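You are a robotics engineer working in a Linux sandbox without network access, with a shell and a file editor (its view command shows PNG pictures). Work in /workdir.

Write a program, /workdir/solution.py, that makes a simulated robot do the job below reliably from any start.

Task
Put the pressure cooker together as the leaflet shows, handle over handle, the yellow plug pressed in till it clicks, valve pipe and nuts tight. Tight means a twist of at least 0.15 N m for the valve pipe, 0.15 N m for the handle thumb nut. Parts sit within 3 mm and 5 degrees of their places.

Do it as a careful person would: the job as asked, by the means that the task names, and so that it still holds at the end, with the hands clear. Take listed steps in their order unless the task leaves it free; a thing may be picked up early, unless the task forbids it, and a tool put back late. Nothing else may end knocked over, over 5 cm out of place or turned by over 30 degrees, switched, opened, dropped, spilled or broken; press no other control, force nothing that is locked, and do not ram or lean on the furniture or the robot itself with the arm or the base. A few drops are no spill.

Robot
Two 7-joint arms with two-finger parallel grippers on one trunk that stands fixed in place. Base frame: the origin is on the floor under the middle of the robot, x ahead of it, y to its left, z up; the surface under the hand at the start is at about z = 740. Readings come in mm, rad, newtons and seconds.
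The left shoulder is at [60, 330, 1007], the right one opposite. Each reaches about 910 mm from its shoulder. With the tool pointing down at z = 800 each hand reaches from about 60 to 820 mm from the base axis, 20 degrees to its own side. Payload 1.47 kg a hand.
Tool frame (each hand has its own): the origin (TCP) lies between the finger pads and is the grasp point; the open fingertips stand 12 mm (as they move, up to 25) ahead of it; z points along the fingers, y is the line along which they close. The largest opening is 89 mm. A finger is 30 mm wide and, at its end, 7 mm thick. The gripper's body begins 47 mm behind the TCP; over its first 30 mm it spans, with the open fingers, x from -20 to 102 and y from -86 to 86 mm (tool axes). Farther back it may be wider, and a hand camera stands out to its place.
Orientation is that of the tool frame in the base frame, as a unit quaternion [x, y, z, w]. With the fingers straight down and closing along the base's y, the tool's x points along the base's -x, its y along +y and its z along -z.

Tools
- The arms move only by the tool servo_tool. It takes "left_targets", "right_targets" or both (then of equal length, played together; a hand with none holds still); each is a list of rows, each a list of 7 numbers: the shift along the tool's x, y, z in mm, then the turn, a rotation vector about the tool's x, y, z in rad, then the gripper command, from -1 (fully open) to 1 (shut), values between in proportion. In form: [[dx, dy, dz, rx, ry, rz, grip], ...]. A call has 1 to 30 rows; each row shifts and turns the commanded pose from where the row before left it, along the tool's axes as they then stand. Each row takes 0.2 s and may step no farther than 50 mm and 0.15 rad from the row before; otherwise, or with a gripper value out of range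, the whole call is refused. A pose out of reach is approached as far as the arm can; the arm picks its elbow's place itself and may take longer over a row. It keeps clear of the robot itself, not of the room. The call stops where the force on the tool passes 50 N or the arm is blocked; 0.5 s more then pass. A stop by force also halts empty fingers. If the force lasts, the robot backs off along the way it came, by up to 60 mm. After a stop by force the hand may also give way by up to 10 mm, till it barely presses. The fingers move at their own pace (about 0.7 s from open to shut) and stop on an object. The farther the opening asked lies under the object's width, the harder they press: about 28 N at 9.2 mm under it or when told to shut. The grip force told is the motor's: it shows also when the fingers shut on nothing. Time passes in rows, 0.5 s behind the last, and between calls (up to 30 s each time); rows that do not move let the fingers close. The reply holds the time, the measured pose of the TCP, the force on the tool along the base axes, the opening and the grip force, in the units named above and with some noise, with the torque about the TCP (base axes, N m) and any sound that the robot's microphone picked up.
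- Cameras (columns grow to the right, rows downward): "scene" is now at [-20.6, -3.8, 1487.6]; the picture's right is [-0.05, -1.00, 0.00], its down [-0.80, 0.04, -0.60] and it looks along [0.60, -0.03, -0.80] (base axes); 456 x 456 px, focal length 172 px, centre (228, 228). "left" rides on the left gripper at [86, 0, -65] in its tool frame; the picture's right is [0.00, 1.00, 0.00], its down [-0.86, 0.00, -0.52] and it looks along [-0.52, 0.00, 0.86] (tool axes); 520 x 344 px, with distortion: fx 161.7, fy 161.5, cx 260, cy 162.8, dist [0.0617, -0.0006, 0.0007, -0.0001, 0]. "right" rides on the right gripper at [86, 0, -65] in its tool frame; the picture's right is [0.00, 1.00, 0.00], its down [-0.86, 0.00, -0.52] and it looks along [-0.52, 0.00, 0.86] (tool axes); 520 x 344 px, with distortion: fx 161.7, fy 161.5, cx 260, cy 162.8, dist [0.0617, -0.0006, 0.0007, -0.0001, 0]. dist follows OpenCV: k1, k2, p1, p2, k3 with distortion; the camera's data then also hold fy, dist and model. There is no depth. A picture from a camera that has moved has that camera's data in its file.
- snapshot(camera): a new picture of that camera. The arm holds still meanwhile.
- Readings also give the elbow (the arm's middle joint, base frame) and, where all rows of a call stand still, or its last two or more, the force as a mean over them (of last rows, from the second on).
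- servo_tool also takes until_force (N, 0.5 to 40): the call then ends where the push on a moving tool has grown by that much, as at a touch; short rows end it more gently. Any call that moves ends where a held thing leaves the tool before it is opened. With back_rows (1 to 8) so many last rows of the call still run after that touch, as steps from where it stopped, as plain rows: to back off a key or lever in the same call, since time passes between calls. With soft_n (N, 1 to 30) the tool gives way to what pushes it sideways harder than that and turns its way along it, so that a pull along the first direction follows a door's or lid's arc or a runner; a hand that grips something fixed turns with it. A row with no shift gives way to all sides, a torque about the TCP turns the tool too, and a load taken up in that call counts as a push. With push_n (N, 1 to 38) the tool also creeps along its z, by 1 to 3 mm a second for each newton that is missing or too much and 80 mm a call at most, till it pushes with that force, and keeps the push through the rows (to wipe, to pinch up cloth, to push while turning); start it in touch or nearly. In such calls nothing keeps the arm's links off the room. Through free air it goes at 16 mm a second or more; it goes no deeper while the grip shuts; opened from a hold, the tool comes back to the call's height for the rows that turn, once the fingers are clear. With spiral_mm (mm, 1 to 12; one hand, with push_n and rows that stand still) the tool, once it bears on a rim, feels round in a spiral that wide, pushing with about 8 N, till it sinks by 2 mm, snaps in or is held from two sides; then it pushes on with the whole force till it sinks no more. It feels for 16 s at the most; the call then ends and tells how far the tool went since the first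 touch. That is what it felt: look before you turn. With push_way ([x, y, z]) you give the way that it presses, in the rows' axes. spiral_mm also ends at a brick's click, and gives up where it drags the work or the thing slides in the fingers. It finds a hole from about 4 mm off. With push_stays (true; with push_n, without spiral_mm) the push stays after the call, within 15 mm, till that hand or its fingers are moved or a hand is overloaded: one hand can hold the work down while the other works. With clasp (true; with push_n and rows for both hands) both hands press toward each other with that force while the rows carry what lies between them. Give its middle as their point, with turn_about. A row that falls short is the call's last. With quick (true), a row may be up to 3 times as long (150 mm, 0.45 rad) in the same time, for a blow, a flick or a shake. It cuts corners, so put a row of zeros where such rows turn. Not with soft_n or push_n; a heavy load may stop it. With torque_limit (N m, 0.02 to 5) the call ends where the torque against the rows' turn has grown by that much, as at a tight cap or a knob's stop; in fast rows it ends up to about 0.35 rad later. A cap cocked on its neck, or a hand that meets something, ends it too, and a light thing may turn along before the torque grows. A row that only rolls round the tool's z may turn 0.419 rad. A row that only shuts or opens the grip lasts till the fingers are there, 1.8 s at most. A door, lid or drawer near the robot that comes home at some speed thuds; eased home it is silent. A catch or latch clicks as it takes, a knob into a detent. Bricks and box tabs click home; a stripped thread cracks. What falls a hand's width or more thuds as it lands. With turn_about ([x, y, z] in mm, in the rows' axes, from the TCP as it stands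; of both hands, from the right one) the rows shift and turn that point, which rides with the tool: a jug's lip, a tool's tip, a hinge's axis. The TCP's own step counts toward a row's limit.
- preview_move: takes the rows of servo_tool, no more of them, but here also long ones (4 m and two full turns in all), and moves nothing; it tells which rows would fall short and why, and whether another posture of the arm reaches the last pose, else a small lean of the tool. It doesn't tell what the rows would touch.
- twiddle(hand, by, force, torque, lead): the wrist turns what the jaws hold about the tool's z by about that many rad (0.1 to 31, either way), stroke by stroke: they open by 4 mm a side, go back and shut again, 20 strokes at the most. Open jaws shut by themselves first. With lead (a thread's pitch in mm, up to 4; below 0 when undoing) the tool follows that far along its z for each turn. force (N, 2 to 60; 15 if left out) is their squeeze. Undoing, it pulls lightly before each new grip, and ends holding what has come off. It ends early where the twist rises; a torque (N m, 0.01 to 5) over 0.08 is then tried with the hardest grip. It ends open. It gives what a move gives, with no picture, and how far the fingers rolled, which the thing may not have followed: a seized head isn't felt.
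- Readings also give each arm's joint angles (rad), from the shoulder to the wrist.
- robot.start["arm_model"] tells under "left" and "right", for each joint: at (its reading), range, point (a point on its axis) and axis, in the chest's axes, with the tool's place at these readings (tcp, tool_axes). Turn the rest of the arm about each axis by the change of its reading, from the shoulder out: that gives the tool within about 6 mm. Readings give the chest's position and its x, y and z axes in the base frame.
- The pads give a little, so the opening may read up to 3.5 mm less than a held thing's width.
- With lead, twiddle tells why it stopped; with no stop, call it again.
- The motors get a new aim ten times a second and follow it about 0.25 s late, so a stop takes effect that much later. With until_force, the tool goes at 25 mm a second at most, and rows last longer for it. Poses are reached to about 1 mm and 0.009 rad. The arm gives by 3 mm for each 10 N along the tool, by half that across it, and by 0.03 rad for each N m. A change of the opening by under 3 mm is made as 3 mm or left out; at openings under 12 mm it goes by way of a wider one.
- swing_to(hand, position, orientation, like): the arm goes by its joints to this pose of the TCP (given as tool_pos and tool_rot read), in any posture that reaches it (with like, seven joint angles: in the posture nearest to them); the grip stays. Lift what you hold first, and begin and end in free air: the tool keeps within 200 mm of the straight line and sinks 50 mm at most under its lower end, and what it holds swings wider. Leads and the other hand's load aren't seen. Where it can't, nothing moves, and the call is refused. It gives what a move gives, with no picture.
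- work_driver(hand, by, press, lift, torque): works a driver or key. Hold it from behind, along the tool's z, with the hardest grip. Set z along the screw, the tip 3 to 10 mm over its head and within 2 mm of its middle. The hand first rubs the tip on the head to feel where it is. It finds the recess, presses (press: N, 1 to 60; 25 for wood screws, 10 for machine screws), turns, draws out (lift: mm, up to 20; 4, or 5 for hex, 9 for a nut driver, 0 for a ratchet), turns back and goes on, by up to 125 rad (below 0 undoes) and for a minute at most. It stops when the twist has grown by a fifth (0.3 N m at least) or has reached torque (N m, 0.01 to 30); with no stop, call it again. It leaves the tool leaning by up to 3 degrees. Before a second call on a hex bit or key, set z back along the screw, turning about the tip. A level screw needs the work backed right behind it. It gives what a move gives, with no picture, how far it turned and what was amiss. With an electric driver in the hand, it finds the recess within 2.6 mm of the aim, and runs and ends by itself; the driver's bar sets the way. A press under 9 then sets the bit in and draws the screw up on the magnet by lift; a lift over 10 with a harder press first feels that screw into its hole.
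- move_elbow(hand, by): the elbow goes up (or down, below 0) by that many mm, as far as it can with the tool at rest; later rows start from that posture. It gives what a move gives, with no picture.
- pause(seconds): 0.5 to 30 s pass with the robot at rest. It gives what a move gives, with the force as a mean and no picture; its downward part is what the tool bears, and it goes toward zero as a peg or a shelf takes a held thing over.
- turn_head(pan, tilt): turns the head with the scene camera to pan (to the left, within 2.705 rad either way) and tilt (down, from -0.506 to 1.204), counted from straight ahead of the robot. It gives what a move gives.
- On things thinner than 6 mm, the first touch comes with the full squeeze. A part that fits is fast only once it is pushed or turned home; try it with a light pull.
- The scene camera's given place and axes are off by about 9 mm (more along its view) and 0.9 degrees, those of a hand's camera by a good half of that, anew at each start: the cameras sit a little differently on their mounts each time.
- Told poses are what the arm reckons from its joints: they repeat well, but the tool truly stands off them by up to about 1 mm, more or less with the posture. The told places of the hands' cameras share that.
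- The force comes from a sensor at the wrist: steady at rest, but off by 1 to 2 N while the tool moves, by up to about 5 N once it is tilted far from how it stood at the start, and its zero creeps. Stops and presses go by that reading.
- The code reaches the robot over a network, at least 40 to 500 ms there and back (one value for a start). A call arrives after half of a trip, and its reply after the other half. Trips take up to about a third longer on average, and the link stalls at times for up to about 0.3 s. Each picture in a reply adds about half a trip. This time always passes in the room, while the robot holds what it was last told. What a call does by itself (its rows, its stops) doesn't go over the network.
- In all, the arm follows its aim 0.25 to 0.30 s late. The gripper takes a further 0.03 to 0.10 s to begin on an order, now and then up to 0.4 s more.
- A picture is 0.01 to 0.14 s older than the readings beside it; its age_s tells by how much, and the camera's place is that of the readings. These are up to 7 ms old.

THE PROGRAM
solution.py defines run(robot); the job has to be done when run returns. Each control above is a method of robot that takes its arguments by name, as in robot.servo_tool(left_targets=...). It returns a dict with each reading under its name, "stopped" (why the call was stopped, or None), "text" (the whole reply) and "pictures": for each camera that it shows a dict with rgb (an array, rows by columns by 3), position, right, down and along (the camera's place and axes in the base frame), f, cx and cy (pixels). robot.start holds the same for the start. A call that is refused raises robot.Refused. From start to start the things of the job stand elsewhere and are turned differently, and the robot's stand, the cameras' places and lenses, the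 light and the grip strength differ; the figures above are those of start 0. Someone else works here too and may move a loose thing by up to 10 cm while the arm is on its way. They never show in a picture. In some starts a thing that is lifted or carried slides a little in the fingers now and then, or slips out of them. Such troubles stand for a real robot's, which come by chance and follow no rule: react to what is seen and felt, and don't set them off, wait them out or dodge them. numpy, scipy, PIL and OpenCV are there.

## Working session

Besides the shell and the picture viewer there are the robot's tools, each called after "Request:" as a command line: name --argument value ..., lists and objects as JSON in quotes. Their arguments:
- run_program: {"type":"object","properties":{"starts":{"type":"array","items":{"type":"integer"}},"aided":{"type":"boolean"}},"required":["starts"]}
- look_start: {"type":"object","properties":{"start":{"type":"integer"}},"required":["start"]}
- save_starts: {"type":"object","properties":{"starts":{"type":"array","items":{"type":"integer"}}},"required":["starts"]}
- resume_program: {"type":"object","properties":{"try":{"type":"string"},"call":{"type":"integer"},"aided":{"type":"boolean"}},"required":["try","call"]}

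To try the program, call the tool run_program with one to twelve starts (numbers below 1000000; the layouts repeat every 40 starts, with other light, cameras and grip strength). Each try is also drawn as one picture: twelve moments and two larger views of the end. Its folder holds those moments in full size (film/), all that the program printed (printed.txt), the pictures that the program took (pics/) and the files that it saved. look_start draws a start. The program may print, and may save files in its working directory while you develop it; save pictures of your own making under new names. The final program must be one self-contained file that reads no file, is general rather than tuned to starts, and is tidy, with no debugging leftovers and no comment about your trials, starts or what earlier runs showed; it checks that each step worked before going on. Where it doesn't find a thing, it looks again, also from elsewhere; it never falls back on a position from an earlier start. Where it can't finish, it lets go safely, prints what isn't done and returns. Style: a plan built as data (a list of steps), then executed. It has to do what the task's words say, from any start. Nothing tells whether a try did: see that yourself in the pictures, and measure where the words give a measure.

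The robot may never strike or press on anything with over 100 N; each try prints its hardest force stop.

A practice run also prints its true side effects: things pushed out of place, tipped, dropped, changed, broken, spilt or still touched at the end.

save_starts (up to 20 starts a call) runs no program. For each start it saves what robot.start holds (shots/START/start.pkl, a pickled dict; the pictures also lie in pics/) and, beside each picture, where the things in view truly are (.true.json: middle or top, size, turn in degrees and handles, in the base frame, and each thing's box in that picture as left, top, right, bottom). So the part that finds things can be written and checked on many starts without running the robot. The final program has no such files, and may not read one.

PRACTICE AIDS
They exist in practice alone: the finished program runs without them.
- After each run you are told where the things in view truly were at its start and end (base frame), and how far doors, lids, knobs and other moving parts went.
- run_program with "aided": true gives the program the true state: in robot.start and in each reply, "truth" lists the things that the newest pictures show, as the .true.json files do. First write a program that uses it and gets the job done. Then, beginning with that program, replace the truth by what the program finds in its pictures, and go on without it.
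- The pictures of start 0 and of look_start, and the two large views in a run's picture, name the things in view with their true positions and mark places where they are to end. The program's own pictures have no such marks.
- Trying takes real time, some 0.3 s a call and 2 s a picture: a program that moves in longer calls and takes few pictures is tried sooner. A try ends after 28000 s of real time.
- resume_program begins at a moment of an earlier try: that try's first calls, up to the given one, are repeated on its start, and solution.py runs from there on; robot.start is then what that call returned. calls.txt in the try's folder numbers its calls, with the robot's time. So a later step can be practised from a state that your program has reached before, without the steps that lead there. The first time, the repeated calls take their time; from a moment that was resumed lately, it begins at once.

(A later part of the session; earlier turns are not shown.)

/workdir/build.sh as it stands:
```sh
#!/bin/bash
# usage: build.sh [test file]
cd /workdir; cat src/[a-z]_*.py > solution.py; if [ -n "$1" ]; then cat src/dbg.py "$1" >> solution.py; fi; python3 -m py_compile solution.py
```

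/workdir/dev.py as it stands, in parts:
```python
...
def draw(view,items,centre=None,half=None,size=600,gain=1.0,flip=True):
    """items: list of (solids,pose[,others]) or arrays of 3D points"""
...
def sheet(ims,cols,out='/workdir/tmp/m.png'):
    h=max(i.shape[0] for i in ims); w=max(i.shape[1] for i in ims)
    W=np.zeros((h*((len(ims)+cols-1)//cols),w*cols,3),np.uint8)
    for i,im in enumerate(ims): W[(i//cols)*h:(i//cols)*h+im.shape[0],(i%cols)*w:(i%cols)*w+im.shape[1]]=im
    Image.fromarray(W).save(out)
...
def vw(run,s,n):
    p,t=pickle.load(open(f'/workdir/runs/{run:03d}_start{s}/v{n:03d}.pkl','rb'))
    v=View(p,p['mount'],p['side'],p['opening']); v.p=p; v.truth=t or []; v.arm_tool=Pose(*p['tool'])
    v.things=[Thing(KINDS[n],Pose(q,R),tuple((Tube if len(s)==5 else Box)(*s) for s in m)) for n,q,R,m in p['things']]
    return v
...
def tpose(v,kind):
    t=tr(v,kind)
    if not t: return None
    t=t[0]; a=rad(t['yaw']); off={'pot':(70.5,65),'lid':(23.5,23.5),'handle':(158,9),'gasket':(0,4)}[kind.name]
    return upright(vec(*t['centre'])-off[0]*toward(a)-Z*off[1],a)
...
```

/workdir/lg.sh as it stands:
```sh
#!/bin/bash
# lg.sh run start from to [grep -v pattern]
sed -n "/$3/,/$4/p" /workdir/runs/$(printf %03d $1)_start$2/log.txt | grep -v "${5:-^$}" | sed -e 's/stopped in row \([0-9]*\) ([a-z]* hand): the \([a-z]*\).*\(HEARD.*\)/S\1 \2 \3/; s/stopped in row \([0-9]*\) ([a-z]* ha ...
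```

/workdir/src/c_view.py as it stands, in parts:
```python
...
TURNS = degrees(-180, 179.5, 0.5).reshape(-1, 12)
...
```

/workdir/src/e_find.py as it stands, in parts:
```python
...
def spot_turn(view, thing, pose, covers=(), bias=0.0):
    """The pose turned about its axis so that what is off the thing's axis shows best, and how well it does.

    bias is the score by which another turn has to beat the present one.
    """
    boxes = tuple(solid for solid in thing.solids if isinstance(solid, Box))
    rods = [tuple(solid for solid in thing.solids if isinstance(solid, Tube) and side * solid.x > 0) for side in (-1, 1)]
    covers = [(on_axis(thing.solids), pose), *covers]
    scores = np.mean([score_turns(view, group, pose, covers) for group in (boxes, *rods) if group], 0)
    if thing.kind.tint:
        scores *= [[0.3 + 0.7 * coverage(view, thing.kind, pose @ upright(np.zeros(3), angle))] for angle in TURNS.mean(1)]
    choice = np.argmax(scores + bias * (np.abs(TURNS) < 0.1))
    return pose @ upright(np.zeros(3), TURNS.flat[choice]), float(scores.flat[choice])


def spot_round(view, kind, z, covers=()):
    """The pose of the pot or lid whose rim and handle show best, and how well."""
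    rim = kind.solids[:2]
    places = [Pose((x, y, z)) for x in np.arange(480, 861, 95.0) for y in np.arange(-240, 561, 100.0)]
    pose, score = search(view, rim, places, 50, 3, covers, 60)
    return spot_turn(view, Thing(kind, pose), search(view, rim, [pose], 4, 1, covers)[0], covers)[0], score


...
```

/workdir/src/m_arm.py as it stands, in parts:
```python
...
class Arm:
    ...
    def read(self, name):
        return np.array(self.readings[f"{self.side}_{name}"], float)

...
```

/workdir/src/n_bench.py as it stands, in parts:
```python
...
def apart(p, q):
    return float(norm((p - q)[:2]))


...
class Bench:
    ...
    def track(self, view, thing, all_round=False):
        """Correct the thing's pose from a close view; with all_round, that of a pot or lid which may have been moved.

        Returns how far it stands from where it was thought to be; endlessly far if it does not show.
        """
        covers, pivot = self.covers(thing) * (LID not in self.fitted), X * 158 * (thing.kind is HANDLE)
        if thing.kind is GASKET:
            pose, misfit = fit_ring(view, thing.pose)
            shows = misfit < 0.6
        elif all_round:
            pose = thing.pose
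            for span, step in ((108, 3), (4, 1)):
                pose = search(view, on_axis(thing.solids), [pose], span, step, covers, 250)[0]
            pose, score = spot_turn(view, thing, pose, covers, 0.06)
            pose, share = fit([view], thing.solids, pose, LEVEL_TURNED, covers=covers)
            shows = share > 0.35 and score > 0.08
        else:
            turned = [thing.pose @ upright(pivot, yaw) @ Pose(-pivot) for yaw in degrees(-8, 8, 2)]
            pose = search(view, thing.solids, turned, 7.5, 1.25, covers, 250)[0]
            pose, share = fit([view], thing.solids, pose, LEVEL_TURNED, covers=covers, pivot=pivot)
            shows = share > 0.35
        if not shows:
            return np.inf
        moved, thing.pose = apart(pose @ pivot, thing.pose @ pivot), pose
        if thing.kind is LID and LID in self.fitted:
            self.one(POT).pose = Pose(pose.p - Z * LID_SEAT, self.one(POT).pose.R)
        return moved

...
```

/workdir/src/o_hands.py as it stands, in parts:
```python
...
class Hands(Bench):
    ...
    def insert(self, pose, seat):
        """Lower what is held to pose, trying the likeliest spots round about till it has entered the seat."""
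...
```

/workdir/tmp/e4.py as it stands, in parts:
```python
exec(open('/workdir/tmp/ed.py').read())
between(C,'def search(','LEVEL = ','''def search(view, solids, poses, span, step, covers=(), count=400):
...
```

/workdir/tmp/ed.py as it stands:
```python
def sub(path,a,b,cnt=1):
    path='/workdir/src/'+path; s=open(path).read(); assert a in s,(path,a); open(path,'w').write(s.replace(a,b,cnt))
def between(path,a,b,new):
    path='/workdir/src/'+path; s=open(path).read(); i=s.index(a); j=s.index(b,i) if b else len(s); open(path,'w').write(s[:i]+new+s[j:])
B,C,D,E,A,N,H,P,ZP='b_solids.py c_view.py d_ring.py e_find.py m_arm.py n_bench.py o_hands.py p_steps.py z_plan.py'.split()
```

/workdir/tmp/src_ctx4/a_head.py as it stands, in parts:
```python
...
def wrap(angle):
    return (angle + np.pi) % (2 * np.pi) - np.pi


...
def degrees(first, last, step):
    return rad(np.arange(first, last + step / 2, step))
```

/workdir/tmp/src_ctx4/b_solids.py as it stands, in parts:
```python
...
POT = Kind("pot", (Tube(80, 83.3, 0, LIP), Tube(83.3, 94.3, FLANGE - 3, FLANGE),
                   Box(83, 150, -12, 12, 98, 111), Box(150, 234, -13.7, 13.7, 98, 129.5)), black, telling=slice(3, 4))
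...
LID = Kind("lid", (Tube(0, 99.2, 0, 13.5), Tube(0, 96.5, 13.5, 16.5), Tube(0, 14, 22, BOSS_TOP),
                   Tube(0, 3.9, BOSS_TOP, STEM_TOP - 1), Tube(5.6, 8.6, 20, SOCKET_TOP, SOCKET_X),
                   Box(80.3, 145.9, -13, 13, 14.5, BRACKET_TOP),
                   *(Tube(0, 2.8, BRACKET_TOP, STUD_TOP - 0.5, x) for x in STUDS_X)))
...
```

```bash
cd /workdir && python3 - <<'EOF'
exec(open('/workdir/tmp/ed.py').read())
sub(E,"bias * (np.abs(TURNS) < 0.1)","bias * (np.abs(TURNS) < 0.14)")
sub(E,"bias is the score by which another turn has to beat the present one.","bias is the score by which a far turn has to beat those near the present one.")
sub(N,"shows = share > 0.35 and score > 0.08","shows = share > 0.42 and score > 0.1")
EOF
OMP_NUM_THREADS=1 python3 tmp/g4.py 33 | tail -14; cat > tmp/g5.py <<'EOF'
import sys; sys.path.insert(0,'/workdir')
from dev import *
from multiprocessing import Pool
def one(a):
    run,s=a; out=[]
    for n,k,z in ((1,LID,744),(3,POT,740)):
        try: v=vw(run,s,n)
        except Exception as e: return
        T=tpose(v,k)
        if T is None: return
        P,sc=spot_round(v,k,z); out+= [apart(P.p,T.p),np.degrees(wrap(P.yaw-T.yaw)),sc]
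    return (run,s,*np.round(out,2).tolist())
A={int(d.split('start')[1]):int(d.split('/')[-1][:3]) for d in sorted(glob.glob('/workdir/runs/0*_start*')) if os.path.exists(d+'/state_0.pkl') and os.path.exists(d+'/v003.pkl')}
for r in Pool(2).map(one,[(r,s) for s,r in A.items()]): print(r)
EOF
OMP_NUM_THREADS=1 python3 tmp/g5.py
```

```text
147 time 0.4544698089158454
lid1 8 err 0.9 yaw 0.5 score [0.4  0.42] share [0.76 0.83]
lid2 18 err 0.6 yaw 0.5 score [0.3  0.35] share [0.62 0.76]
lid3 14 err 0.8 yaw 0.4 score [0.29 0.4 ] share [0.63 0.74]
lid4 15 err 0.8 yaw 0.6 score [0.37 0.42] share [0.68 0.77]
lid5 18 err 0.5 yaw 0.5 score [0.3  0.41] share [0.62 0.8 ]
lid6 12 err 0.7 yaw 0.8 score [0.23 0.37] share [0.65 0.73]
lid7 10 err 0.6 yaw 0.7 score [0.24 0.32] share [0.54 0.69]
lid8 20 err 0.7 yaw 1.3 score [0.16 0.19] share [0.58 0.64]
lid9 4 err 0.6 yaw 0.3 score [0.36 0.38] share [0.71 0.78]
pot0 20 err 1.0 yaw 0.9 score [0.23 0.39] share [0.6  0.67]
pot1 8 err 0.9 yaw 0.7 score [0.36 0.41] share [0.67 0.71]
(33, 3, 7.83, 0.0, 0.68, 4.25, -0.5, 0.44)
(27, 4, 8.92, 1.0, 0.62, 6.9, -0.5, 0.55)
(33, 13, 8.97, 0.0, 0.67, 3.76, 0.0, 0.48)
(33, 22, 0.66, 0.0, 0.65, 3.42, 0.0, 0.47)
(33, 30, 2.8, -1.0, 0.68, 5.6, 0.0, 0.58)
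(32, 5, 0.41, -0.5, 0.7, 9.12, -0.5, 0.55)
(33, 7, 8.43, 0.0, 0.67, 4.84, -0.5, 0.51)
(33, 35, 1.67, 0.0, 0.67, 5.83, -1.0, 0.46)
```

```bash
cd /workdir && ./build.sh tmp/x0.py; cat tmp/x0.py
```

```text
(no output)
```

Request:
run_program --starts '[0,2,7,8,11,12,14,17,21,31,35,36]' --aided true

```text
start 0: the program ran to its end; ended at 1344 s after 656 calls; force stops 0; side effects: none; picture: runs/035_start0/film.png
truly, at the start (base frame, mm): small pressure cooker pot middle [628.0, -70.0, 805.0], turned -27.0 degrees; lid gasket middle [663.0, -367.0, 756.0], turned -91.0 degrees; small pressure cooker lid middle [660.0, 296.0, 767.0], turned -179.0 degrees; valve washer middle [688.0, -333.0, 753.0], turned -91.0 degrees; valve weight middle [623.0, -367.0, 757.0], turned -91.0 degrees; lid handle middle [509.0, 292.0, 753.0], turned -89.0 degrees; safety plug middle [513.0, -365.0, 754.0], turned -91.0 degrees; valve pipe middle [682.0, -402.0, 759.0], turned -91.0 degrees; handle thumb nut middle [463.0, -350.0, 752.0], turned -119.0 degrees; handle thumb nut middle [518.0, -444.0, 752.0], turned -27.0 degrees; beige tray middle [613.0, -366.0, 746.0], turned -91.0 degrees; brown tray middle [634.0, 295.0, 746.0], turned -89.0 degrees
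truly, at the end (base frame, mm): small pressure cooker pot middle [505.0, 44.0, 805.0], turned 120.0 degrees; small pressure cooker lid middle [527.0, 4.0, 876.0], turned 119.0 degrees; valve weight middle [538.0, -16.0, 919.0], turned -92.0 degrees; lid handle middle [460.0, 122.0, 879.0], turned 119.0 degrees; beige tray middle [613.0, -366.0, 746.0], turned -91.0 degrees; brown tray middle [634.0, 295.0, 746.0], turned -89.0 degrees
find the things: row 1 steps farther than a row can; nothing moved
screw the inner thumb nut tight: the nut is no longer where it was seen
The pressure cooker is put together.

start 2: the program ran to its end; ended at 727 s after 501 calls; force stops 0; side effects: none; picture: runs/035_start2/film.png
truly, at the start (base frame, mm): small pressure cooker pot middle [679.0, -33.0, 805.0], turned 147.0 degrees; lid gasket middle [715.0, -335.0, 756.0], turned -90.0 degrees; small pressure cooker lid middle [706.0, 313.0, 767.0], turned 179.0 degrees; valve washer middle [740.0, -300.0, 753.0], turned -90.0 degrees; valve weight middle [544.0, -305.0, 757.0], turned -158.0 degrees; lid handle middle [554.0, 315.0, 753.0], turned -91.0 degrees; safety plug middle [590.0, -332.0, 752.0], turned 89.0 degrees; valve pipe middle [735.0, -370.0, 759.0], turned -90.0 degrees; handle thumb nut middle [520.0, -245.0, 752.0], turned -101.0 degrees; handle thumb nut middle [582.0, -411.0, 752.0], turned 102.0 degrees
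truly, at the end (base frame, mm): small pressure cooker pot middle [543.0, 41.0, 805.0], turned 167.0 degrees; small pressure cooker lid middle [556.0, 3.0, 880.0], turned 121.0 degrees; valve weight middle [544.0, -305.0, 757.0], turned -158.0 degrees; lid handle middle [554.0, 315.0, 753.0], turned -91.0 degrees; valve pipe middle [563.0, -21.0, 909.0], turned 48.0 degrees; handle thumb nut middle [520.0, -245.0, 752.0], turned -101.0 degrees; beige tray middle [665.0, -335.0, 746.0], turned -90.0 degrees; brown tray middle [679.0, 314.0, 746.0], turned -91.0 degrees
set the plug in its socket: the plug did not go on its seat
screw the valve pipe tight: the seat of the valve pipe does not show
screw the valve pipe tight: the lid is no longer where it was seen
screw the valve pipe tight: the lid is no longer where it was seen
screw the valve pipe tight: the lid is no longer where it was seen
screw the valve pipe tight: the lid is no longer where it was seen
screw the valve pipe tight: the lid is no longer where it was seen
Not done: screw the valve pipe tight; turn the lid back over the pot's handle; put the weight on; put the lid handle on; screw the inner thumb nut tight; screw the outer thumb nut tight; square handle over handle

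start 7: the program ran to its end; ended at 399 s after 226 calls; force stops 0; side effects: none; picture: runs/035_start7/film.png
truly, at the start (base frame, mm): small pressure cooker pot middle [674.0, -9.0, 805.0], turned -15.0 degrees; lid gasket middle [715.0, -335.0, 756.0], turned -90.0 degrees; small pressure cooker lid middle [694.0, 282.0, 767.0], turned 179.0 degrees; valve washer middle [740.0, -300.0, 753.0], turned -90.0 degrees; valve weight middle [675.0, -335.0, 757.0], turned -90.0 degrees; lid handle middle [542.0, 284.0, 753.0], turned -91.0 degrees; safety plug middle [561.0, -358.0, 752.0], turned -177.0 degrees; valve pipe middle [825.0, -194.0, 751.0], turned -154.0 degrees; handle thumb nut middle [534.0, -183.0, 748.0], turned 26.0 degrees; handle thumb nut middle [560.0, -395.0, 752.0], turned -90.0 degrees; brown tray middle [667.0, 283.0, 746.0], turned -91.0 degrees
truly, at the end (base frame, mm): small pressure cooker pot middle [523.0, 40.0, 805.0], turned 121.0 degrees; small pressure cooker lid middle [548.0, 1.0, 877.0], turned 121.0 degrees; valve washer middle [560.0, -18.0, 890.0], turned -67.0 degrees; valve weight middle [675.0, -335.0, 757.0], turned -90.0 degrees; lid handle middle [542.0, 284.0, 753.0], turned -91.0 degrees; safety plug middle [585.0, -62.0, 884.0], turned -139.0 degrees; valve pipe middle [825.0, -194.0, 751.0], turned -154.0 degrees; handle thumb nut middle [534.0, -183.0, 748.0], turned 26.0 degrees; handle thumb nut middle [560.0, -395.0, 752.0], turned -90.0 degrees; beige tray middle [665.0, -335.0, 746.0], turned -90.0 degrees; cooker leaflet middle [1049.0, 3.0, 873.0], turned -93.0 degrees; brown tray middle [667.0, 283.0, 746.0], turned -91.0 degrees; yellow t-shirt middle [761.0, -601.0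, 762.0], its own corners (two of the hem, then the upper outer ends) [[711.0, -624.0, 743.0], [766.0, -595.0, 742.0], [794.0, -662.0, 741.0], [718.0, -486.0, 741.0]], the middle of its top edge [807.0, -565.0, 742.0], 22% lying open
screw the valve pipe tight: it found no way there; nothing moved
screw the valve pipe tight: it found no way there; nothing moved
screw the valve pipe tight: it found no way there; nothing moved
screw the valve pipe tight: it found no way there; nothing moved
screw the valve pipe tight: it found no way there; nothing moved
screw the valve pipe tight: it found no way there; nothing moved
Not done: screw the valve pipe tight; turn the lid back over the pot's handle; put the weight on; put the lid handle on; screw the inner thumb nut tight; screw the outer thumb nut tight; square handle over handle

start 8: the program ran to its end; ended at 1106 s after 636 calls; force stops 0; side effects: none; picture: runs/035_start8/film.png
truly, at the start (base frame, mm): small pressure cooker pot middle [747.0, 15.0, 805.0], turned -155.0 degrees; lid gasket middle [715.0, -285.0, 756.0], turned -90.0 degrees; small pressure cooker lid middle [701.0, 340.0, 767.0], turned 172.0 degrees; valve washer middle [740.0, -250.0, 753.0], turned -90.0 degrees; valve weight middle [675.0, -285.0, 757.0], turned -90.0 degrees; lid handle middle [548.0, 387.0, 753.0], turned 86.0 degrees; safety plug middle [575.0, -264.0, 752.0], turned -40.0 degrees; valve pipe middle [735.0, -320.0, 759.0], turned -90.0 degrees; handle thumb nut middle [522.0, -253.0, 752.0], turned 104.0 degrees; handle thumb nut middle [568.0, -339.0, 752.0], turned 88.0 degrees
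truly, at the end (base frame, mm): small pressure cooker pot middle [519.0, 41.0, 805.0], turned 120.0 degrees; small pressure cooker lid middle [541.0, -1.0, 876.0], turned 119.0 degrees; valve weight middle [552.0, -21.0, 919.0], turned -93.0 degrees; lid handle middle [476.0, 117.0, 879.0], turned 119.0 degrees; handle thumb nut middle [487.0, 98.0, 890.0], turned 176.0 degrees; handle thumb nut middle [507.0, 61.0, 890.0], turned 144.0 degrees; brown tray middle [674.0, 344.0, 746.0], turned -98.0 degrees; beige tray middle [665.0, -285.0, 746.0], turned -90.0 degrees
The pressure cooker is put together.

start 11: the program ran to its end; ended at 701 s after 459 calls; force stops 0; side effects: none; picture: runs/035_start11/film.png
truly, at the start (base frame, mm): small pressure cooker pot middle [639.0, 62.0, 805.0], turned -29.0 degrees; lid gasket middle [665.0, -285.0, 756.0], turned -90.0 degrees; small pressure cooker lid middle [648.0, 377.0, 767.0], turned -179.0 degrees; valve washer middle [690.0, -250.0, 753.0], turned -90.0 degrees; valve weight middle [625.0, -285.0, 757.0], turned -90.0 degrees; lid handle middle [497.0, 375.0, 753.0], turned -89.0 degrees; safety plug middle [534.0, -311.0, 752.0], turned -123.0 degrees; valve pipe middle [829.0, -345.0, 751.0], turned 37.0 degrees; handle thumb nut middle [464.0, -335.0, 752.0], turned -132.0 degrees; handle thumb nut middle [501.0, -247.0, 752.0], turned -101.0 degrees
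truly, at the end (base frame, mm): small pressure cooker pot middle [608.0, 2.0, 805.0], turned 14.0 degrees; small pressure cooker lid middle [516.0, -16.0, 877.0], turned -175.0 degrees; valve weight middle [625.0, -285.0, 757.0], turned -90.0 degrees; lid handle middle [497.0, 375.0, 753.0], turned -89.0 degrees; valve pipe middle [686.0, -311.0, 755.0], turned -167.0 degrees; handle thumb nut middle [464.0, -335.0, 752.0], turned -132.0 degrees; handle thumb nut middle [501.0, -247.0, 752.0], turned -101.0 degrees; brown tray middle [622.0, 376.0, 746.0], turned -89.0 degrees; beige tray middle [615.0, -285.0, 746.0], turned -90.0 degrees; yellow t-shirt middle [712.0, -551.0, 762.0], its own corners (two of the hem, then the upper outer ends) [[661.0, -574.0, 743.0], [716.0, -545.0, 742.0], [744.0, -612.0, 741.0], [668.0, -436.0, 741.0]], the middle of its top edge [757.0, -515.0, 742.0], 22% lying open
screw the valve pipe tight: the valve pipe did not go on its seat
while backing off: it found no way there; nothing moved
while backing off: it found no way there; nothing moved
screw the valve pipe tight: it found no way there; nothing moved
screw the valve pipe tight: the lid did not come round
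screw the valve pipe tight: the lid is out of reach
screw the valve pipe tight: the lid is out of reach
screw the valve pipe tight: the lid is out of reach
Not done: screw the valve pipe tight; turn the lid back over the pot's handle; put the weight on; put the lid handle on; screw the inner thumb nut tight; screw the outer thumb nut tight; square handle over handle

start 12: the program ran to its end; ended at 602 s after 320 calls; force stops 0; side effects: none; picture: runs/035_start12/film.png
truly, at the start (base frame, mm): small pressure cooker pot middle [669.0, 40.0, 805.0], turned 177.0 degrees; lid gasket middle [660.0, -249.0, 756.0], turned -93.0 degrees; small pressure cooker lid middle [679.0, 408.0, 767.0], turned 27.0 degrees; valve washer middle [686.0, -216.0, 753.0], turned -93.0 degrees; valve weight middle [620.0, -248.0, 757.0], turned -93.0 degrees; lid handle middle [478.0, 387.0, 753.0], turned -89.0 degrees; safety plug middle [535.0, -314.0, 752.0], turned 82.0 degrees; valve pipe middle [678.0, -285.0, 759.0], turned -93.0 degrees; handle thumb nut middle [469.0, -163.0, 752.0], turned 51.0 degrees; handle thumb nut middle [491.0, -259.0, 752.0], turned -19.0 degrees; beige tray middle [610.0, -247.0, 746.0], turned -93.0 degrees
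truly, at the end (base frame, mm): small pressure cooker pot middle [506.0, 120.0, 805.0], turned 121.0 degrees; small pressure cooker lid middle [529.0, 79.0, 877.0], turned 121.0 degrees; valve washer middle [673.0, -236.0, 751.0], turned -88.0 degrees; valve weight middle [605.0, -278.0, 757.0], turned -85.0 degrees; lid handle middle [478.0, 387.0, 753.0], turned -89.0 degrees; safety plug middle [520.0, -240.0, 752.0], turned 91.0 degrees; valve pipe middle [667.0, -309.0, 759.0], turned -84.0 degrees; handle thumb nut middle [444.0, -213.0, 752.0], turned 59.0 degrees; handle thumb nut middle [479.0, -305.0, 752.0], turned -11.0 degrees; brown tray middle [603.0, 390.0, 746.0], turned -89.0 degrees; beige tray middle [592.0, -286.0, 746.0], turned -84.0 degrees; yellow t-shirt middle [712.0, -501.0, 762.0], its own corners (two of the hem, then the upper outer ends) [[661.0, -524.0, 743.0], [716.0, -495.0, 742.0], [744.0, -562.0, 741.0], [668.0, -394.0, 747.0]], the middle of its top edge [757.0, -465.0, 742.0], 22% lying open
stand the pot within reach: the pot is no longer where it was seen
set the plug in its socket: the lid is no longer where it was seen
set the plug in its socket: the lid is no longer where it was seen
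set the plug in its socket: the lid is no longer where it was seen
while backing off: it found no way there; nothing moved
while backing off: it found no way there; nothing moved
set the plug in its socket: it found no way there; nothing moved
set the plug in its socket: the lid is no longer where it was seen
set the plug in its socket: the lid is no longer where it was seen
Not done: set the plug in its socket; press the plug home; put the washer on; screw the valve pipe tight; turn the lid back over the pot's handle; put the weight on; put the lid handle on; screw the inner thumb nut tight; screw the outer thumb nut tight; square handle over handle

start 14: the program ran to its end; ended at 1152 s after 691 calls; force stops 0; side effects: none; picture: runs/035_start14/film.png
truly, at the start (base frame, mm): small pressure cooker pot middle [703.0, 28.0, 805.0], turned -81.0 degrees; lid gasket middle [715.0, -285.0, 756.0], turned -90.0 degrees; small pressure cooker lid middle [724.0, 377.0, 767.0], turned -95.0 degrees; valve washer middle [740.0, -250.0, 753.0], turned -90.0 degrees; valve weight middle [675.0, -285.0, 757.0], turned -90.0 degrees; lid handle middle [543.0, 374.0, 753.0], turned -86.0 degrees; safety plug middle [584.0, -239.0, 752.0], turned 130.0 degrees; valve pipe middle [735.0, -320.0, 759.0], turned -90.0 degrees; handle thumb nut middle [546.0, -112.0, 748.0], turned 11.0 degrees; handle thumb nut middle [540.0, -358.0, 752.0], turned 127.0 degrees
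truly, at the end (base frame, mm): small pressure cooker pot middle [518.0, 111.0, 805.0], turned 121.0 degrees; small pressure cooker lid middle [544.0, 69.0, 876.0], turned 121.0 degrees; valve weight middle [556.0, 49.0, 919.0], turned -94.0 degrees; lid handle middle [474.0, 184.0, 879.0], turned 121.0 degrees; handle thumb nut middle [507.0, 129.0, 890.0], turned -151.0 degrees; handle thumb nut middle [485.0, 165.0, 890.0], turned 161.0 degrees; brown tray middle [667.0, 383.0, 746.0], turned -86.0 degrees; beige tray middle [665.0, -285.0, 746.0], turned -90.0 degrees
The pressure cooker is put together.

start 17: the program ran to its end; ended at 908 s after 639 calls; force stops 0; side effects: none; picture: runs/035_start17/film.png
truly, at the start (base frame, mm): small pressure cooker pot middle [643.0, -123.0, 805.0], turned -2.0 degrees; lid gasket middle [665.0, -385.0, 756.0], turned -90.0 degrees; small pressure cooker lid middle [664.0, 250.0, 767.0], turned 163.0 degrees; valve washer middle [690.0, -350.0, 753.0], turned -90.0 degrees; valve weight middle [505.0, -390.0, 757.0], turned 145.0 degrees; lid handle middle [518.0, 294.0, 753.0], turned -107.0 degrees; safety plug middle [512.0, -481.0, 752.0], turned -45.0 degrees; valve pipe middle [685.0, -420.0, 759.0], turned -90.0 degrees; handle thumb nut middle [478.0, -336.0, 752.0], turned -171.0 degrees; handle thumb nut middle [510.0, -445.0, 752.0], turned -90.0 degrees; beige tray middle [615.0, -385.0, 746.0], turned -90.0 degrees
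truly, at the end (base frame, mm): small pressure cooker pot middle [506.0, 40.0, 805.0], turned 120.0 degrees; small pressure cooker lid middle [528.0, 0.0, 877.0], turned 119.0 degrees; valve weight middle [493.0, -402.0, 757.0], turned 138.0 degrees; lid handle middle [518.0, 294.0, 753.0], turned -107.0 degrees; safety plug middle [516.0, -491.0, 752.0], turned -132.0 degrees; handle thumb nut middle [481.0, -345.0, 752.0], turned -169.0 degrees; handle thumb nut middle [570.0, -402.0, 752.0], turned -59.0 degrees; beige tray middle [619.0, -391.0, 746.0], turned -89.0 degrees; brown tray middle [638.0, 258.0, 746.0], turned -107.0 degrees
stand the pot within reach: the pot is no longer where it was seen
set the plug in its socket: the plug could not be taken up
set the plug in its socket: the plug could not be taken up
set the plug in its socket: the plug could not be taken up
set the plug in its socket: the plug could not be taken up
set the plug in its socket: the plug could not be taken up
set the plug in its socket: the plug could not be taken up
Not done: set the plug in its socket; press the plug home; put the washer on; screw the valve pipe tight; turn the lid back over the pot's handle; put the weight on; put the lid handle on; screw the inner thumb nut tight; screw the outer thumb nut tight; square handle over handle

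start 21: the program ran to its end; ended at 1170 s after 812 calls; force stops 0; side effects: none; picture: runs/035_start21/film.png
truly, at the start (base frame, mm): small pressure cooker pot middle [711.0, -51.0, 805.0], turned -7.0 degrees; lid gasket middle [665.0, -385.0, 756.0], turned -90.0 degrees; small pressure cooker lid middle [642.0, 221.0, 767.0], turned -178.0 degrees; valve washer middle [690.0, -350.0, 753.0], turned -90.0 degrees; valve weight middle [625.0, -385.0, 757.0], turned -90.0 degrees; lid handle middle [490.0, 216.0, 753.0], turned -88.0 degrees; safety plug middle [526.0, -467.0, 752.0], turned -77.0 degrees; valve pipe middle [685.0, -420.0, 759.0], turned -90.0 degrees; handle thumb nut middle [510.0, -208.0, 748.0], turned 70.0 degrees; handle thumb nut middle [491.0, -420.0, 752.0], turned -96.0 degrees; beige tray middle [615.0, -385.0, 746.0], turned -90.0 degrees
truly, at the end (base frame, mm): small pressure cooker pot middle [510.0, -14.0, 805.0], turned 114.0 degrees; small pressure cooker lid middle [529.0, -59.0, 876.0], turned 115.0 degrees; valve washer middle [539.0, -81.0, 890.0], turned -123.0 degrees; valve weight middle [538.0, -80.0, 919.0], turned -99.0 degrees; lid handle middle [474.0, 64.0, 879.0], turned 113.0 degrees; handle thumb nut middle [510.0, -208.0, 748.0], turned 70.0 degrees; beige tray middle [615.0, -384.0, 746.0], turned -90.0 degrees; brown tray middle [615.0, 220.0, 746.0], turned -88.0 degrees
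screw the valve pipe tight: the right arm did not get through: stopped in row 6 (right hand): the held thing left the tool; the commanded pose is now the measured one
put the lid handle on: the handle did not go on its seat
screw the inner thumb nut tight: the fingers met something on their way to the nut
screw the outer thumb nut tight: the fingers met something on their way to the nut
screw the outer thumb nut tight: the fingers met something on their way to the nut
screw the outer thumb nut tight: the fingers met something on their way to the nut
screw the outer thumb nut tight: the fingers met something on their way to the nut
screw the outer thumb nut tight: the fingers met something on their way to the nut
screw the outer thumb nut tight: the fingers met something on their way to the nut
Not done: screw the outer thumb nut tight; square handle over handle

start 31: the program ran to its end; ended at 1154 s after 707 calls; force stops 0; side effects: none; picture: runs/035_start31/film.png
truly, at the start (base frame, mm): small pressure cooker pot middle [721.0, -4.0, 805.0], turned -175.0 degrees; lid gasket middle [715.0, -335.0, 756.0], turned -90.0 degrees; small pressure cooker lid middle [718.0, 298.0, 767.0], turned -39.0 degrees; valve washer middle [740.0, -300.0, 753.0], turned -90.0 degrees; valve weight middle [675.0, -335.0, 757.0], turned -90.0 degrees; lid handle middle [545.0, 349.0, 753.0], turned -106.0 degrees; safety plug middle [543.0, -431.0, 752.0], turned -72.0 degrees; valve pipe middle [735.0, -370.0, 759.0], turned -90.0 degrees; handle thumb nut middle [517.0, -165.0, 748.0], turned 132.0 degrees; handle thumb nut middle [586.0, -323.0, 752.0], turned 1.0 degrees; beige tray middle [665.0, -335.0, 746.0], turned -90.0 degrees
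truly, at the end (base frame, mm): small pressure cooker pot middle [529.0, 58.0, 805.0], turned 111.0 degrees; small pressure cooker lid middle [544.0, 12.0, 876.0], turned 110.0 degrees; valve washer middle [553.0, -9.0, 890.0], turned -99.0 degrees; valve weight middle [552.0, -10.0, 919.0], turned -98.0 degrees; lid handle middle [498.0, 139.0, 879.0], turned 110.0 degrees; valve pipe middle [553.0, -10.0, 907.0], turned 30.0 degrees; beige tray middle [665.0, -335.0, 746.0], turned -90.0 degrees; brown tray middle [666.0, 315.0, 746.0], turned -106.0 degrees
The pressure cooker is put together.

start 35: the program ran to its end; ended at 1201 s after 674 calls; force stops 0; side effects: none; picture: runs/035_start35/film.png
truly, at the start (base frame, mm): small pressure cooker pot middle [681.0, -73.0, 805.0], turned 175.0 degrees; lid gasket middle [665.0, -335.0, 756.0], turned -90.0 degrees; small pressure cooker lid middle [694.0, 295.0, 767.0], turned -30.0 degrees; valve washer middle [690.0, -300.0, 753.0], turned -90.0 degrees; valve weight middle [625.0, -335.0, 757.0], turned -90.0 degrees; lid handle middle [499.0, 372.0, 753.0], turned 76.0 degrees; safety plug middle [551.0, -320.0, 752.0], turned -92.0 degrees; valve pipe middle [685.0, -370.0, 759.0], turned -90.0 degrees; handle thumb nut middle [472.0, -292.0, 752.0], turned -64.0 degrees; handle thumb nut middle [510.0, -395.0, 752.0], turned -90.0 degrees; beige tray middle [615.0, -335.0, 746.0], turned -90.0 degrees
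truly, at the end (base frame, mm): small pressure cooker pot middle [508.0, 43.0, 805.0], turned 119.0 degrees; small pressure cooker lid middle [531.0, 0.0, 876.0], turned 120.0 degrees; valve weight middle [543.0, -20.0, 919.0], turned -93.0 degrees; lid handle middle [465.0, 118.0, 879.0], turned 119.0 degrees; beige tray middle [615.0, -335.0, 746.0], turned -90.0 degrees; brown tray middle [610.0, 305.0, 746.0], turned -103.0 degrees; yellow t-shirt middle [711.0, -601.0, 762.0], its own corners (two of the hem, then the upper outer ends) [[661.0, -624.0, 743.0], [716.0, -595.0, 742.0], [744.0, -662.0, 741.0], [668.0, -486.0, 741.0]], the middle of its top edge [757.0, -565.0, 742.0], 22% lying open
The pressure cooker is put together.

start 36: the program ran to its end; ended at 1194 s after 779 calls; force stops 0; side effects: none; picture: runs/035_start36/film.png
truly, at the start (base frame, mm): small pressure cooker pot middle [643.0, 12.0, 805.0], turned -159.0 degrees; lid gasket middle [665.0, -285.0, 756.0], turned -90.0 degrees; small pressure cooker lid middle [656.0, 378.0, 767.0], turned -170.0 degrees; valve washer middle [690.0, -250.0, 753.0], turned -90.0 degrees; valve weight middle [625.0, -285.0, 757.0], turned -90.0 degrees; lid handle middle [507.0, 351.0, 753.0], turned -80.0 degrees; safety plug middle [542.0, -247.0, 752.0], turned -95.0 degrees; valve pipe middle [795.0, -298.0, 751.0], turned -25.0 degrees; handle thumb nut middle [464.0, -287.0, 752.0], turned -95.0 degrees; handle thumb nut middle [510.0, -345.0, 752.0], turned -90.0 degrees
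truly, at the end (base frame, mm): small pressure cooker pot middle [500.0, 46.0, 805.0], turned 114.0 degrees; small pressure cooker lid middle [516.0, 3.0, 876.0], turned 113.0 degrees; valve washer middle [525.0, -18.0, 890.0], turned -75.0 degrees; valve weight middle [525.0, -18.0, 919.0], turned -98.0 degrees; lid handle middle [463.0, 128.0, 879.0], turned 113.0 degrees; handle thumb nut middle [489.0, 68.0, 890.0], turned 23.0 degrees; brown tray middle [630.0, 373.0, 746.0], turned -80.0 degrees; beige tray middle [614.0, -285.0, 746.0], turned -90.0 degrees; yellow t-shirt middle [712.0, -551.0, 762.0], its own corners (two of the hem, then the upper outer ends) [[661.0, -574.0, 743.0], [716.0, -545.0, 742.0], [744.0, -612.0, 741.0], [668.0, -436.0, 741.0]], the middle of its top edge [757.0, -515.0, 742.0], 22% lying open
The pressure cooker is put together.
```

```bash
cd /workdir; ./lg.sh 35 2 "===== set the plug" "===== press" "fit \|coverage\|spot_turn\|^[ 0-9.]*> \(find\|bears\)" | cut -c1-150 | awk '/uf: 7/{n++; if(n>4&&n<24) next} {print}' | head -42;  ./lg.sh 35 2 "===== screw the valve" "XXX" "coverage\|^[ 0-9.]*> \(find\|bears\)\|\. right \[" | cut -c1-170 | head -60
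```

```text
 180.4 ===== set the plug in its socket
 180.4 < bears False
 180.4 > sight right seat plug
 183.6 look #31 right [530.8,-93.6,952.3] y30.1 t180 w 19.5 | 
 183.6 < sight [588.6,-60.2,874.6] y120.3 t0
 188.3 look #32 right [522.9,-332.8,821.1] y0.2 t180 w 19.5 | weight[544,-305,757]y-158t0 plug[588,-332,752]y178t90 nut[520,-245,752]y-101t0 nut[582,-
 188.3 small plug[589.3,-332.1,751.9]t90 nut[582.4,-412.1,752.0]t0 weight[545.1,-305.9,756.2]t0 nut[520.3,-245.2,752.0]t0
 188.3 < find plug [589.5,-322.7,751.9] y-91.2 t90
 188.3 > take right plug [589.5,-322.7,751.9] y-91.2 t90 ([588.9,-351.2,770.8] y-91.2 t172,31.80,15.80)
 190.2 . right  [ 522.9 -332.7 821.1] F [-0.2 -0.7 0.1] Tz 0.02 w 31.5 
 194.4 look #33 right [589.4,-351.0,802.9] y-91.4 t172 w 31.5 | weight[544,-305,757]y-158t0 plug[588,-332,752]y178t90 nut[582,-411,752]y102t0
 196.6 . right {uf: 5} [ 588.8 -351.8 773.3] F [ 0. -0.5 0.4] Tz 0.02 w 31.5 
 201.8 . right {uf: 3} [ 589.1 -350.8 771. ] F [-0.2 -0.6 0.8] Tz 0.01 w 31.5 S4 force
 203.1 . right  [ 588.2 -350.9 771.3] F [ 0.6 -0.7 1.1] Tz 0.02 w 15.1 
 203.1 < take [-25.2,0.0,23.1] y-0.7 t98
 210.6 look #34 right [570.3,-69.7,925.1] y28.1 t98 w 15.1 | gasket[562,-18,861]y-89t0 lid[551,3,877]y120t0 plug[589,-58,905]y-139t1
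 210.6 > insert [588.6,-60.2,874.6] y30.0 t0 seat plug
 217.6 . right {uf: 7} [571.1 -69.3 912. ] F [-0.3 -0.4 0.2] Tz 0.04 w 15.5 S8 force
 224.9 . right {uf: 7} [571.5 -69.9 911.8] F [ 0.5 -0.4 0.5] Tz 0.08 w 15.5 S6 force
 232.0 . right {uf: 7} [572.4 -69.5 912. ] F [ 0. -0.4 0.3] Tz 0.07 w 15.5 S6 force
 235.7 . right {uf: 7} [572.3 -70.3 912. ] F [ 0.3 -0.4 0.2] Tz 0.09 w 15.5 S6 force
 354.9 . right {uf: 7} [574.9 -69.5 911.9] F [ 0.4 -0.2 0. ] Tz 0.07 w 15.5 S6 force
 355.7 ! insert Trouble(the plug did not go on its seat)
 355.7 !!!!! set the plug in its socket Trouble(the plug did not go on its seat)
 355.7 > recover
 357.6 . right {uf: 12} [574.8 -69.4 934.7] F [ 0.5 -0.3 -0.9] Tz 0.08 w 15.5 
 357.6 > lay_down [589.5,-322.7,751.9] y-91.2 t90
 359.6 > swing [588.8,-350.9,1019.3] y-91.3 t172
 365.6 . right {hand: right,position: [588.8496605365161,-350.91467506708943,1019.3],orientation: [-0.6973557421659008,0.7133639084136114,0.0490250091
 370.2 . right {uf: 3} [ 588.4 -349.9 776.6] F [ 0.1 -0.6 -0.1] Tz 0.0 w 14.7 S10 force
 371.6 . right  [ 588.4 -349.9 776.6] F [ 0.1 -0.3 -0.1] Tz 0.0 w 31.5 
 374.2 ===== set the plug in its socket
 378.6 look #35 right [480.0,-4.1,1004.1] y30.3 t180 w 31.5 | 
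 378.6 < find lid [564.0,-17.6,853.3] y120.6 t0
 378.6 < bears False
 378.6 > sight right seat plug
 380.9 look #36 right [533.1,-97.1,952.5] y30.2 t180 w 31.5 | 
 380.9 < sight [589.9,-60.1,874.6] y120.7 t0
 384.9 look #37 right [522.5,-333.2,821.8] y-0.1 t180 w 31.5 | weight[544,-305,757]y-158t0 plug[589,-328,752]y176t90 nut[520,-245,752]y-101t0
 384.9 small plug[589.6,-328.1,751.9]t90 nut[582.2,-412.0,752.0]t0 weight[544.8,-305.9,756.2]t0 nut[520.0,-244.9,752.0]t0
 384.9 < find plug [590.4,-318.5,751.9] y-93.7 t90
 384.9 > take right plug [590.4,-318.5,751.9] y-93.7 t90 ([588.5,-346.9,770.8] y-93.7 t172,31.80,15.80)
 488.4 ===== screw the valve pipe tight
 488.4 > sight right seat valve pipe
 490.3 look #47 right [508.6,-52.6,970.0] y31.5 t180 w 34.0 | lid[553,3,877]y121t0 washer[565,-16,891]y-90t0 plug[591,-59,884]y-137t0
 490.3 spot_turn 122 score 0.41
 490.3 fit [565.5,-16.5,853.3] y121.7 t0 share 0.82
 490.3 fit [565.4,-16.6,853.3] y121.7 t0 share 0.70
 490.3 < sight [565.4,-16.6,891.9] y121.7 t0
 494.7 look #48 right [668.3,-372.7,829.2] y-0.0 t180 w 34.0 | pipe[735,-370,759]y-90t0
 494.7 small valve pipe[735.1,-370.7,758.6]t0
 494.7 fit [735.1,-370.8,744.0] y0.0 t0 share 0.96
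 494.7 < find valve pipe [735.1,-370.8,744.0] y0.0 t0
 494.7 > take right valve pipe [735.1,-370.8,744.0] y0.0 t0 ([735.1,-370.8,772.9] y-0.0 t180,37.80,21.80)
 496.2 . right  [ 668.1 -372.3 827.6] F [-0.2 -0.4 -0.8] Tz 0.0 w 38.0 
 498.7 look #49 right [734.4,-370.4,803.8] y0.0 t180 w 37.6 | pipe[735,-370,759]y-90t0
 500.9 . right {uf: 5} [ 735.7 -370.4 775.7] F [-0.4 -0.2 -0.4] Tz 0.0 w 38.0 
 506.4 . right {uf: 4} [ 734.4 -370.6 773.1] F [-0.2 0. -0.8] Tz 0.0 w 37.6 
 507.6 . right  [ 734.8 -370.4 773.2] F [-0.1 0. -0.6] Tz 0.01 w 22.1 
 507.6 < take [0.3,0.0,29.2] y0.0 t180
 514.1 look #50 right [565.9,-16.8,942.6] y130.2 t180 w 22.1 | gasket[564,-17,861]y-88t0 lid[553,3,877]y121t0 washer[565,-16,891]y-90t0 plug[591,-59,884]y-137t0 pipe[565,
 514.1 fit [565.5,-16.6,853.3] y121.3 t0 share 0.84
 514.1 > insert [565.4,-16.6,891.9] y130.0 t0 seat valve pipe
 520.3 . right {uf: 3} [566. -17.1 926.1] F [ 0. 0. -0.2] Tz 0.0 w 22.1 S9 force
 520.3 < insert 5.00
 525.4 . right {tl: 0.08,push_n: 8} [565.9 -16.7 924.9] F [-3.5 -1.9 6.3] Tz 0.01 w 21.6 
 527.4 . right  [565.9 -16.6 923.7] F [-0.1 -0.1 -0.4] Tz 0.0 w 30.9 
 529.3 > run_down seat valve pipe 8
 529.3 > sight right seat valve pipe
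 533.3 look #51 right [508.4,-53.1,968.6] y32.2 t180 w 30.9 | lid[553,3,877]y122t0 plug[592,-59,884]y-137t0 pipe[565,-17,911]y-172t0
 533.3 spot_turn 122 score 0.38
 533.3 fit [566.1,-16.8,853.3] y121.5 t0 share 0.79
 533.3 fit [566.0,-16.9,853.3] y121.5 t0 share 0.71
 533.3 < sight [566.0,-16.9,891.9] y121.5 t0
 541.7 . right  [565.8 -16.9 919.2] F [ 0.2 -0.2 -0.5] Tz 0.0 w 21.6 
 546.5 . right {tl: 0.08,push_n: 8} [566. -17. 918.2] F [-3.6 -2.1 7.4] Tz 0.01 w 21.6 
 548.5 . right  [565.9 -17.2 917.1] F [ 0.1 0. -0.7] Tz 0.0 w 30.9 
 553.5 . right  [566.1 -16.9 919.8] F [ 0.6 0. -0.6] Tz 0.0 w 22.1 
 558.4 . right {tl: 0.08,push_n: 8} [566. -17.2 918.9] F [-3.9 -1.9 7.5] Tz 0.03 w 21.6 
 561.2 . right  [566. -17.1 918.8] F [ 0. -0.2 -0.8] Tz 0.0 w 30.9 
 566.0 . right  [565.8 -16.9 919.3] F [ 0.1 0. -0.7] Tz 0.0 w 21.6 
 572.8 . right {tl: 0.08,push_n: 8} [566.2 -17.4 918.2] F [-4.5 -3.6 8.4] Tz 0.01 w 21.6 
 574.7 . right  [566.1 -16.9 918.1] F [-0.1 -0.2 -0.5] Tz 0.0 w 30.9 
 575.6 < run_down False
 575.6 > run_down seat valve pipe 8
 575.6 > sight right seat valve pipe
 579.5 look #52 right [509.3,-52.3,969.4] y31.7 t180 w 30.9 | lid[554,3,877]y122t0 plug[592,-59,884]y-137t0 pipe[566,-17,909]y-171t0
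 579.5 spot_turn 122 score 0.37
 579.5 fit [566.4,-16.9,853.3] y121.5 t0 share 0.83
 579.5 fit [566.4,-17.1,853.3] y121.5 t0 share 0.73
 579.5 < sight [566.4,-17.1,891.9] y121.5 t0
 588.2 . right  [566.3 -17. 920.3] F [ 0. -0.2 -0.4] Tz 0.0 w 21.6 
 594.1 . right {tl: 0.08,push_n: 8} [566.3 -16.7 919.1] F [-3.9 -2.3 8.7] Tz 0.01 w 21.6 
 596.0 . right  [566.3 -16.7 919. ] F [ 0. -0.1 -0.6] Tz -0.01 w 30.9 
 601.0 . right  [566.3 -17.1 920.1] F [ 0. -0.2 -0.6] Tz -0.01 w 21.6 
 608.1 . right {tl: 0.08,push_n: 8} [566.3 -16.9 918.8] F [-4.6 -2.6 8. ] Tz 0.0 w 21.6 
 610.1 . right  [566.3 -16.7 918.7] F [-0.1 -0.2 -0.8] Tz -0.01 w 30.9 
 615.8 . right  [566.6 -17.5 919.2] F [ 0.1 0. -0.5] Tz -0.01 w 21.6 
 617.1 . right {tl: 0.08,push_n: 8} [566.8 -17.9 918.9] F [-0.2 -0.3 -0.4] Tz -0.04 w 21.6 S4 torque
 618.1 . right  [566.8 -17.9 918.9] F [-0.1 -0.2 -0.6] Tz 0.0 w 30.9 
 619.8 < run_down True
 619.8 > tighten seat valve pipe (125,5,0.35)
```

```bash
cd /workdir && ./lg.sh 35 2 "> tighten seat valve" "XXX" "coverage\|^[ 0-9.]*> \(find\|bears\)" | cut -c1-200 | head -62
```

```text
 619.8 > tighten seat valve pipe (125,5,0.35)
 619.8 > sight right seat valve pipe
 624.0 look #53 right [509.5,-52.4,969.4] y31.6 t180 w 30.9 | lid[554,3,877]y122t0 plug[592,-59,884]y-137t0 pipe[566,-17,907]y54t0
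 624.0 spot_turn 122 score 0.43
 624.0 fit [566.3,-17.2,853.3] y121.4 t0 share 0.85
 624.0 fit [566.4,-17.3,853.3] y121.4 t0 share 0.87
 624.0 < sight [566.4,-17.3,891.9] y121.4 t0
 627.5 > hold_handles 125 5 0.35
 629.5 . left  [ 400.7 451.5 1017.1] F [-0.4 0.3 -0.1] Tz -0.01 w 88.8 
 637.3 . left {uf: 6} [496.5 96.5 881.4] F [-0.1 0.4 0.2] Tz -0.01 w 88.8 
 638.7 . left  [496.4 96.7 881.4] F [0. 0.5 0.6] Tz -0.02 w 26.0 
 639.8 . right  [566.1 -17.1 919.5] F [ 0.4 -0.2 -1. ] Tz -0.01 w 30.9 
 645.2 . right  [566.3 -17. 919.7] F [ 0.3 -0.2 -0.6] Tz 0.0 w 21.6 
 646.1 . right  [566. -16.9 919.7] F [ 0.4 -0.5 -0.5] Tz 0.15 w 21.6 
 647.0 . right  [565.9 -17.2 919.7] F [-0.7 -0.8 -0.2] Tz 0.19 w 21.6 
 647.8 . right  [566.2 -17.4 919.7] F [-0.3 -0.9 -0.1] Tz 0.17 w 21.6 
 648.7 . right  [565.9 -17.1 919.7] F [-0.5 -0.7 -0.3] Tz 0.26 w 21.6 
 650.9 . right  [567.4 -18.1 924.2] F [ 0.2 0. -0.2] Tz -0.01 w 31.3 
 652.6 . left  [499.7 96.6 886.6] F [0. 0.3 0. ] Tz 0.0 w 60.5 
 659.1 . right  [565.7 -17.5 954.4] F [ 0. -0.1 -0.5] Tz 0.0 w 31.3 
 659.1 < tighten True
 659.1 > sight right seat valve pipe
 662.4 look #54 right [509.4,-53.2,969.7] y31.5 t180 w 31.3 | lid[556,3,880]y121t12 washer[565,-19,893]y-90t12 plug[593,-61,886]y-137t12 pipe[563,-21,909]y48t12
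 662.4 spot_turn 128 score 0.14
 662.4 fit [580.6,-10.5,853.3] y127.9 t0 share 0.45
 664.3 look #55 right [493.6,-9.1,1002.8] y38.1 t180 w 31.3 | pipe[563,-21,909]y48t12
 664.3 spot_turn 127 score 0.16
 664.3 fit [564.4,-27.6,853.3] y127.3 t0 share 0.52
 664.3 < find lid [564.4,-27.6,853.3] y127.3 t0
 666.4 look #56 right [511.5,-68.9,970.0] y37.6 t180 w 31.3 | washer[565,-19,893]y-90t12 plug[593,-61,886]y-137t12 pipe[563,-21,909]y48t12
 666.4 spot_turn 127 score 0.13
 666.4 fit [579.5,-11.5,853.3] y127.4 t0 share 0.40
 668.5 look #57 right [478.2,-25.6,1002.1] y37.4 t180 w 31.3 | 
 668.5 spot_turn 125 score 0.14
 668.5 fit [565.8,-25.6,853.3] y125.5 t0 share 0.50
 668.5 < find lid [565.8,-25.6,853.3] y125.5 t0
 668.5 ! sight Trouble(the seat of the valve pipe does not show)
 668.5 !!!!! screw the valve pipe tight Trouble(the seat of the valve pipe does not show)
 668.5 > recover
 668.5 ===== screw the valve pipe tight
 668.5 > line_up 0.10
 670.1 look #58 right [479.8,-20.3,1001.8] y35.5 t180 w 31.3 | 
 670.1 spot_turn 125 score 0.15
 670.1 fit [565.9,-25.9,853.3] y125.3 t0 share 0.53
 670.1 < find lid [565.9,-25.9,853.3] y125.3 t0
 670.1 spot_turn -145 score 0.18
 670.1 fit [565.9,-25.9,740.0] y-144.0 t0 share 0.80
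 670.1 > drag lid [565.9,-25.9,853.3] y125.3 t0 (([122.0,0.0,34.7] y180.0 t180,46,26),([122.0,0.0,34.7] y-0.0 t180,46,26)) [565.9,-25.9,853.3] y-144.0 t0
 670.1 > take right lid [565.9,-25.9,853.3] y125.3 t0 ([495.5,73.7,888.0] y-54.7 t180,46,26)
 672.3 . right  [ 479.9 -20.4 1002.2] F [ 0. -0.4 -0.5] Tz 0.01 w 46.0 
 676.6 look #59 right [495.6,73.8,919.9] y-54.9 t180 w 46.0 | lid[556,3,880]y121t12
 676.6 fit [565.8,-18.1,853.3] y119.2 t0 share 0.46
 676.6 ! take Trouble(the lid is no longer where it was seen)
 676.6 ! drag Trouble(the lid is no longer where it was seen)
 676.6 ! line_up Trouble(the lid is no longer where it was seen)
 676.6 !!!!! screw the valve pipe tight Trouble(the lid is no longer where it was seen)
 676.6 > recover
 678.5 ===== screw the valve pipe tight
 678.5 > line_up 0.10
 681.8 look #60 right [479.8,-20.5,1002.5] y35.6 t180 w 46.0 | 
 681.8 spot_turn 128 score 0.16
 681.8 fit [565.1,-26.2,853.3] y128.3 t0 share 0.52
```

```bash
cd /workdir && python3 - <<'EOF'
from dev import *
ims=[]
for n in (53,55):
    v=vw(35,2,n); ims.append(draw(v,[],centre=(260,172),half=260,size=640,gain=1.2)[100:540])
    print([(t['name'][-8:],t['centre'],t['yaw'],t['tilt']) for t in v.truth if 'pot' in t['name'] or 'lid' in t['name']])
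sheet(ims,2)
EOF
awk '$2>644 && $2<660' runs/035_start2/calls.txt; grep -h "HEARD" runs/035_start2/log.txt | cut -c1-200
```

```text
[('oker pot', [528.0, 42.0, 805.0], 121.0, 0), ('d gasket', [565.0, -17.0, 861.0], -88.0, 0), ('oker lid', [554.0, 3.0, 877.0], 122.0, 0), ('d handle', [554.0, 315.0, 753.0], -91.0, 0)]
[('oker pot', [543.0, 41.0, 805.0], 167.0, 0), ('d gasket', [571.0, -20.0, 857.0], -73.0, 15), ('oker lid', [556.0, 3.0, 880.0], 121.0, 12), ('d handle', [554.0, 315.0, 753.0], -91.0, 0)]
447 644.1 s servo_tool
448 645.2 s servo_tool
449 646.1 s servo_tool
450 647.0 s servo_tool
451 647.8 s servo_tool
452 648.7 s servo_tool
453 650.9 s servo_tool
454 652.6 s servo_tool
455 654.0 s servo_tool
456 658.1 s servo_tool
457 659.1 s servo_tool
 441.4  . right {'push_n': 37} [592.1 -60.  918.9] F [-13.1  -6.9  37.3] Tz 0.03 w 0.0  HEARD snap
```

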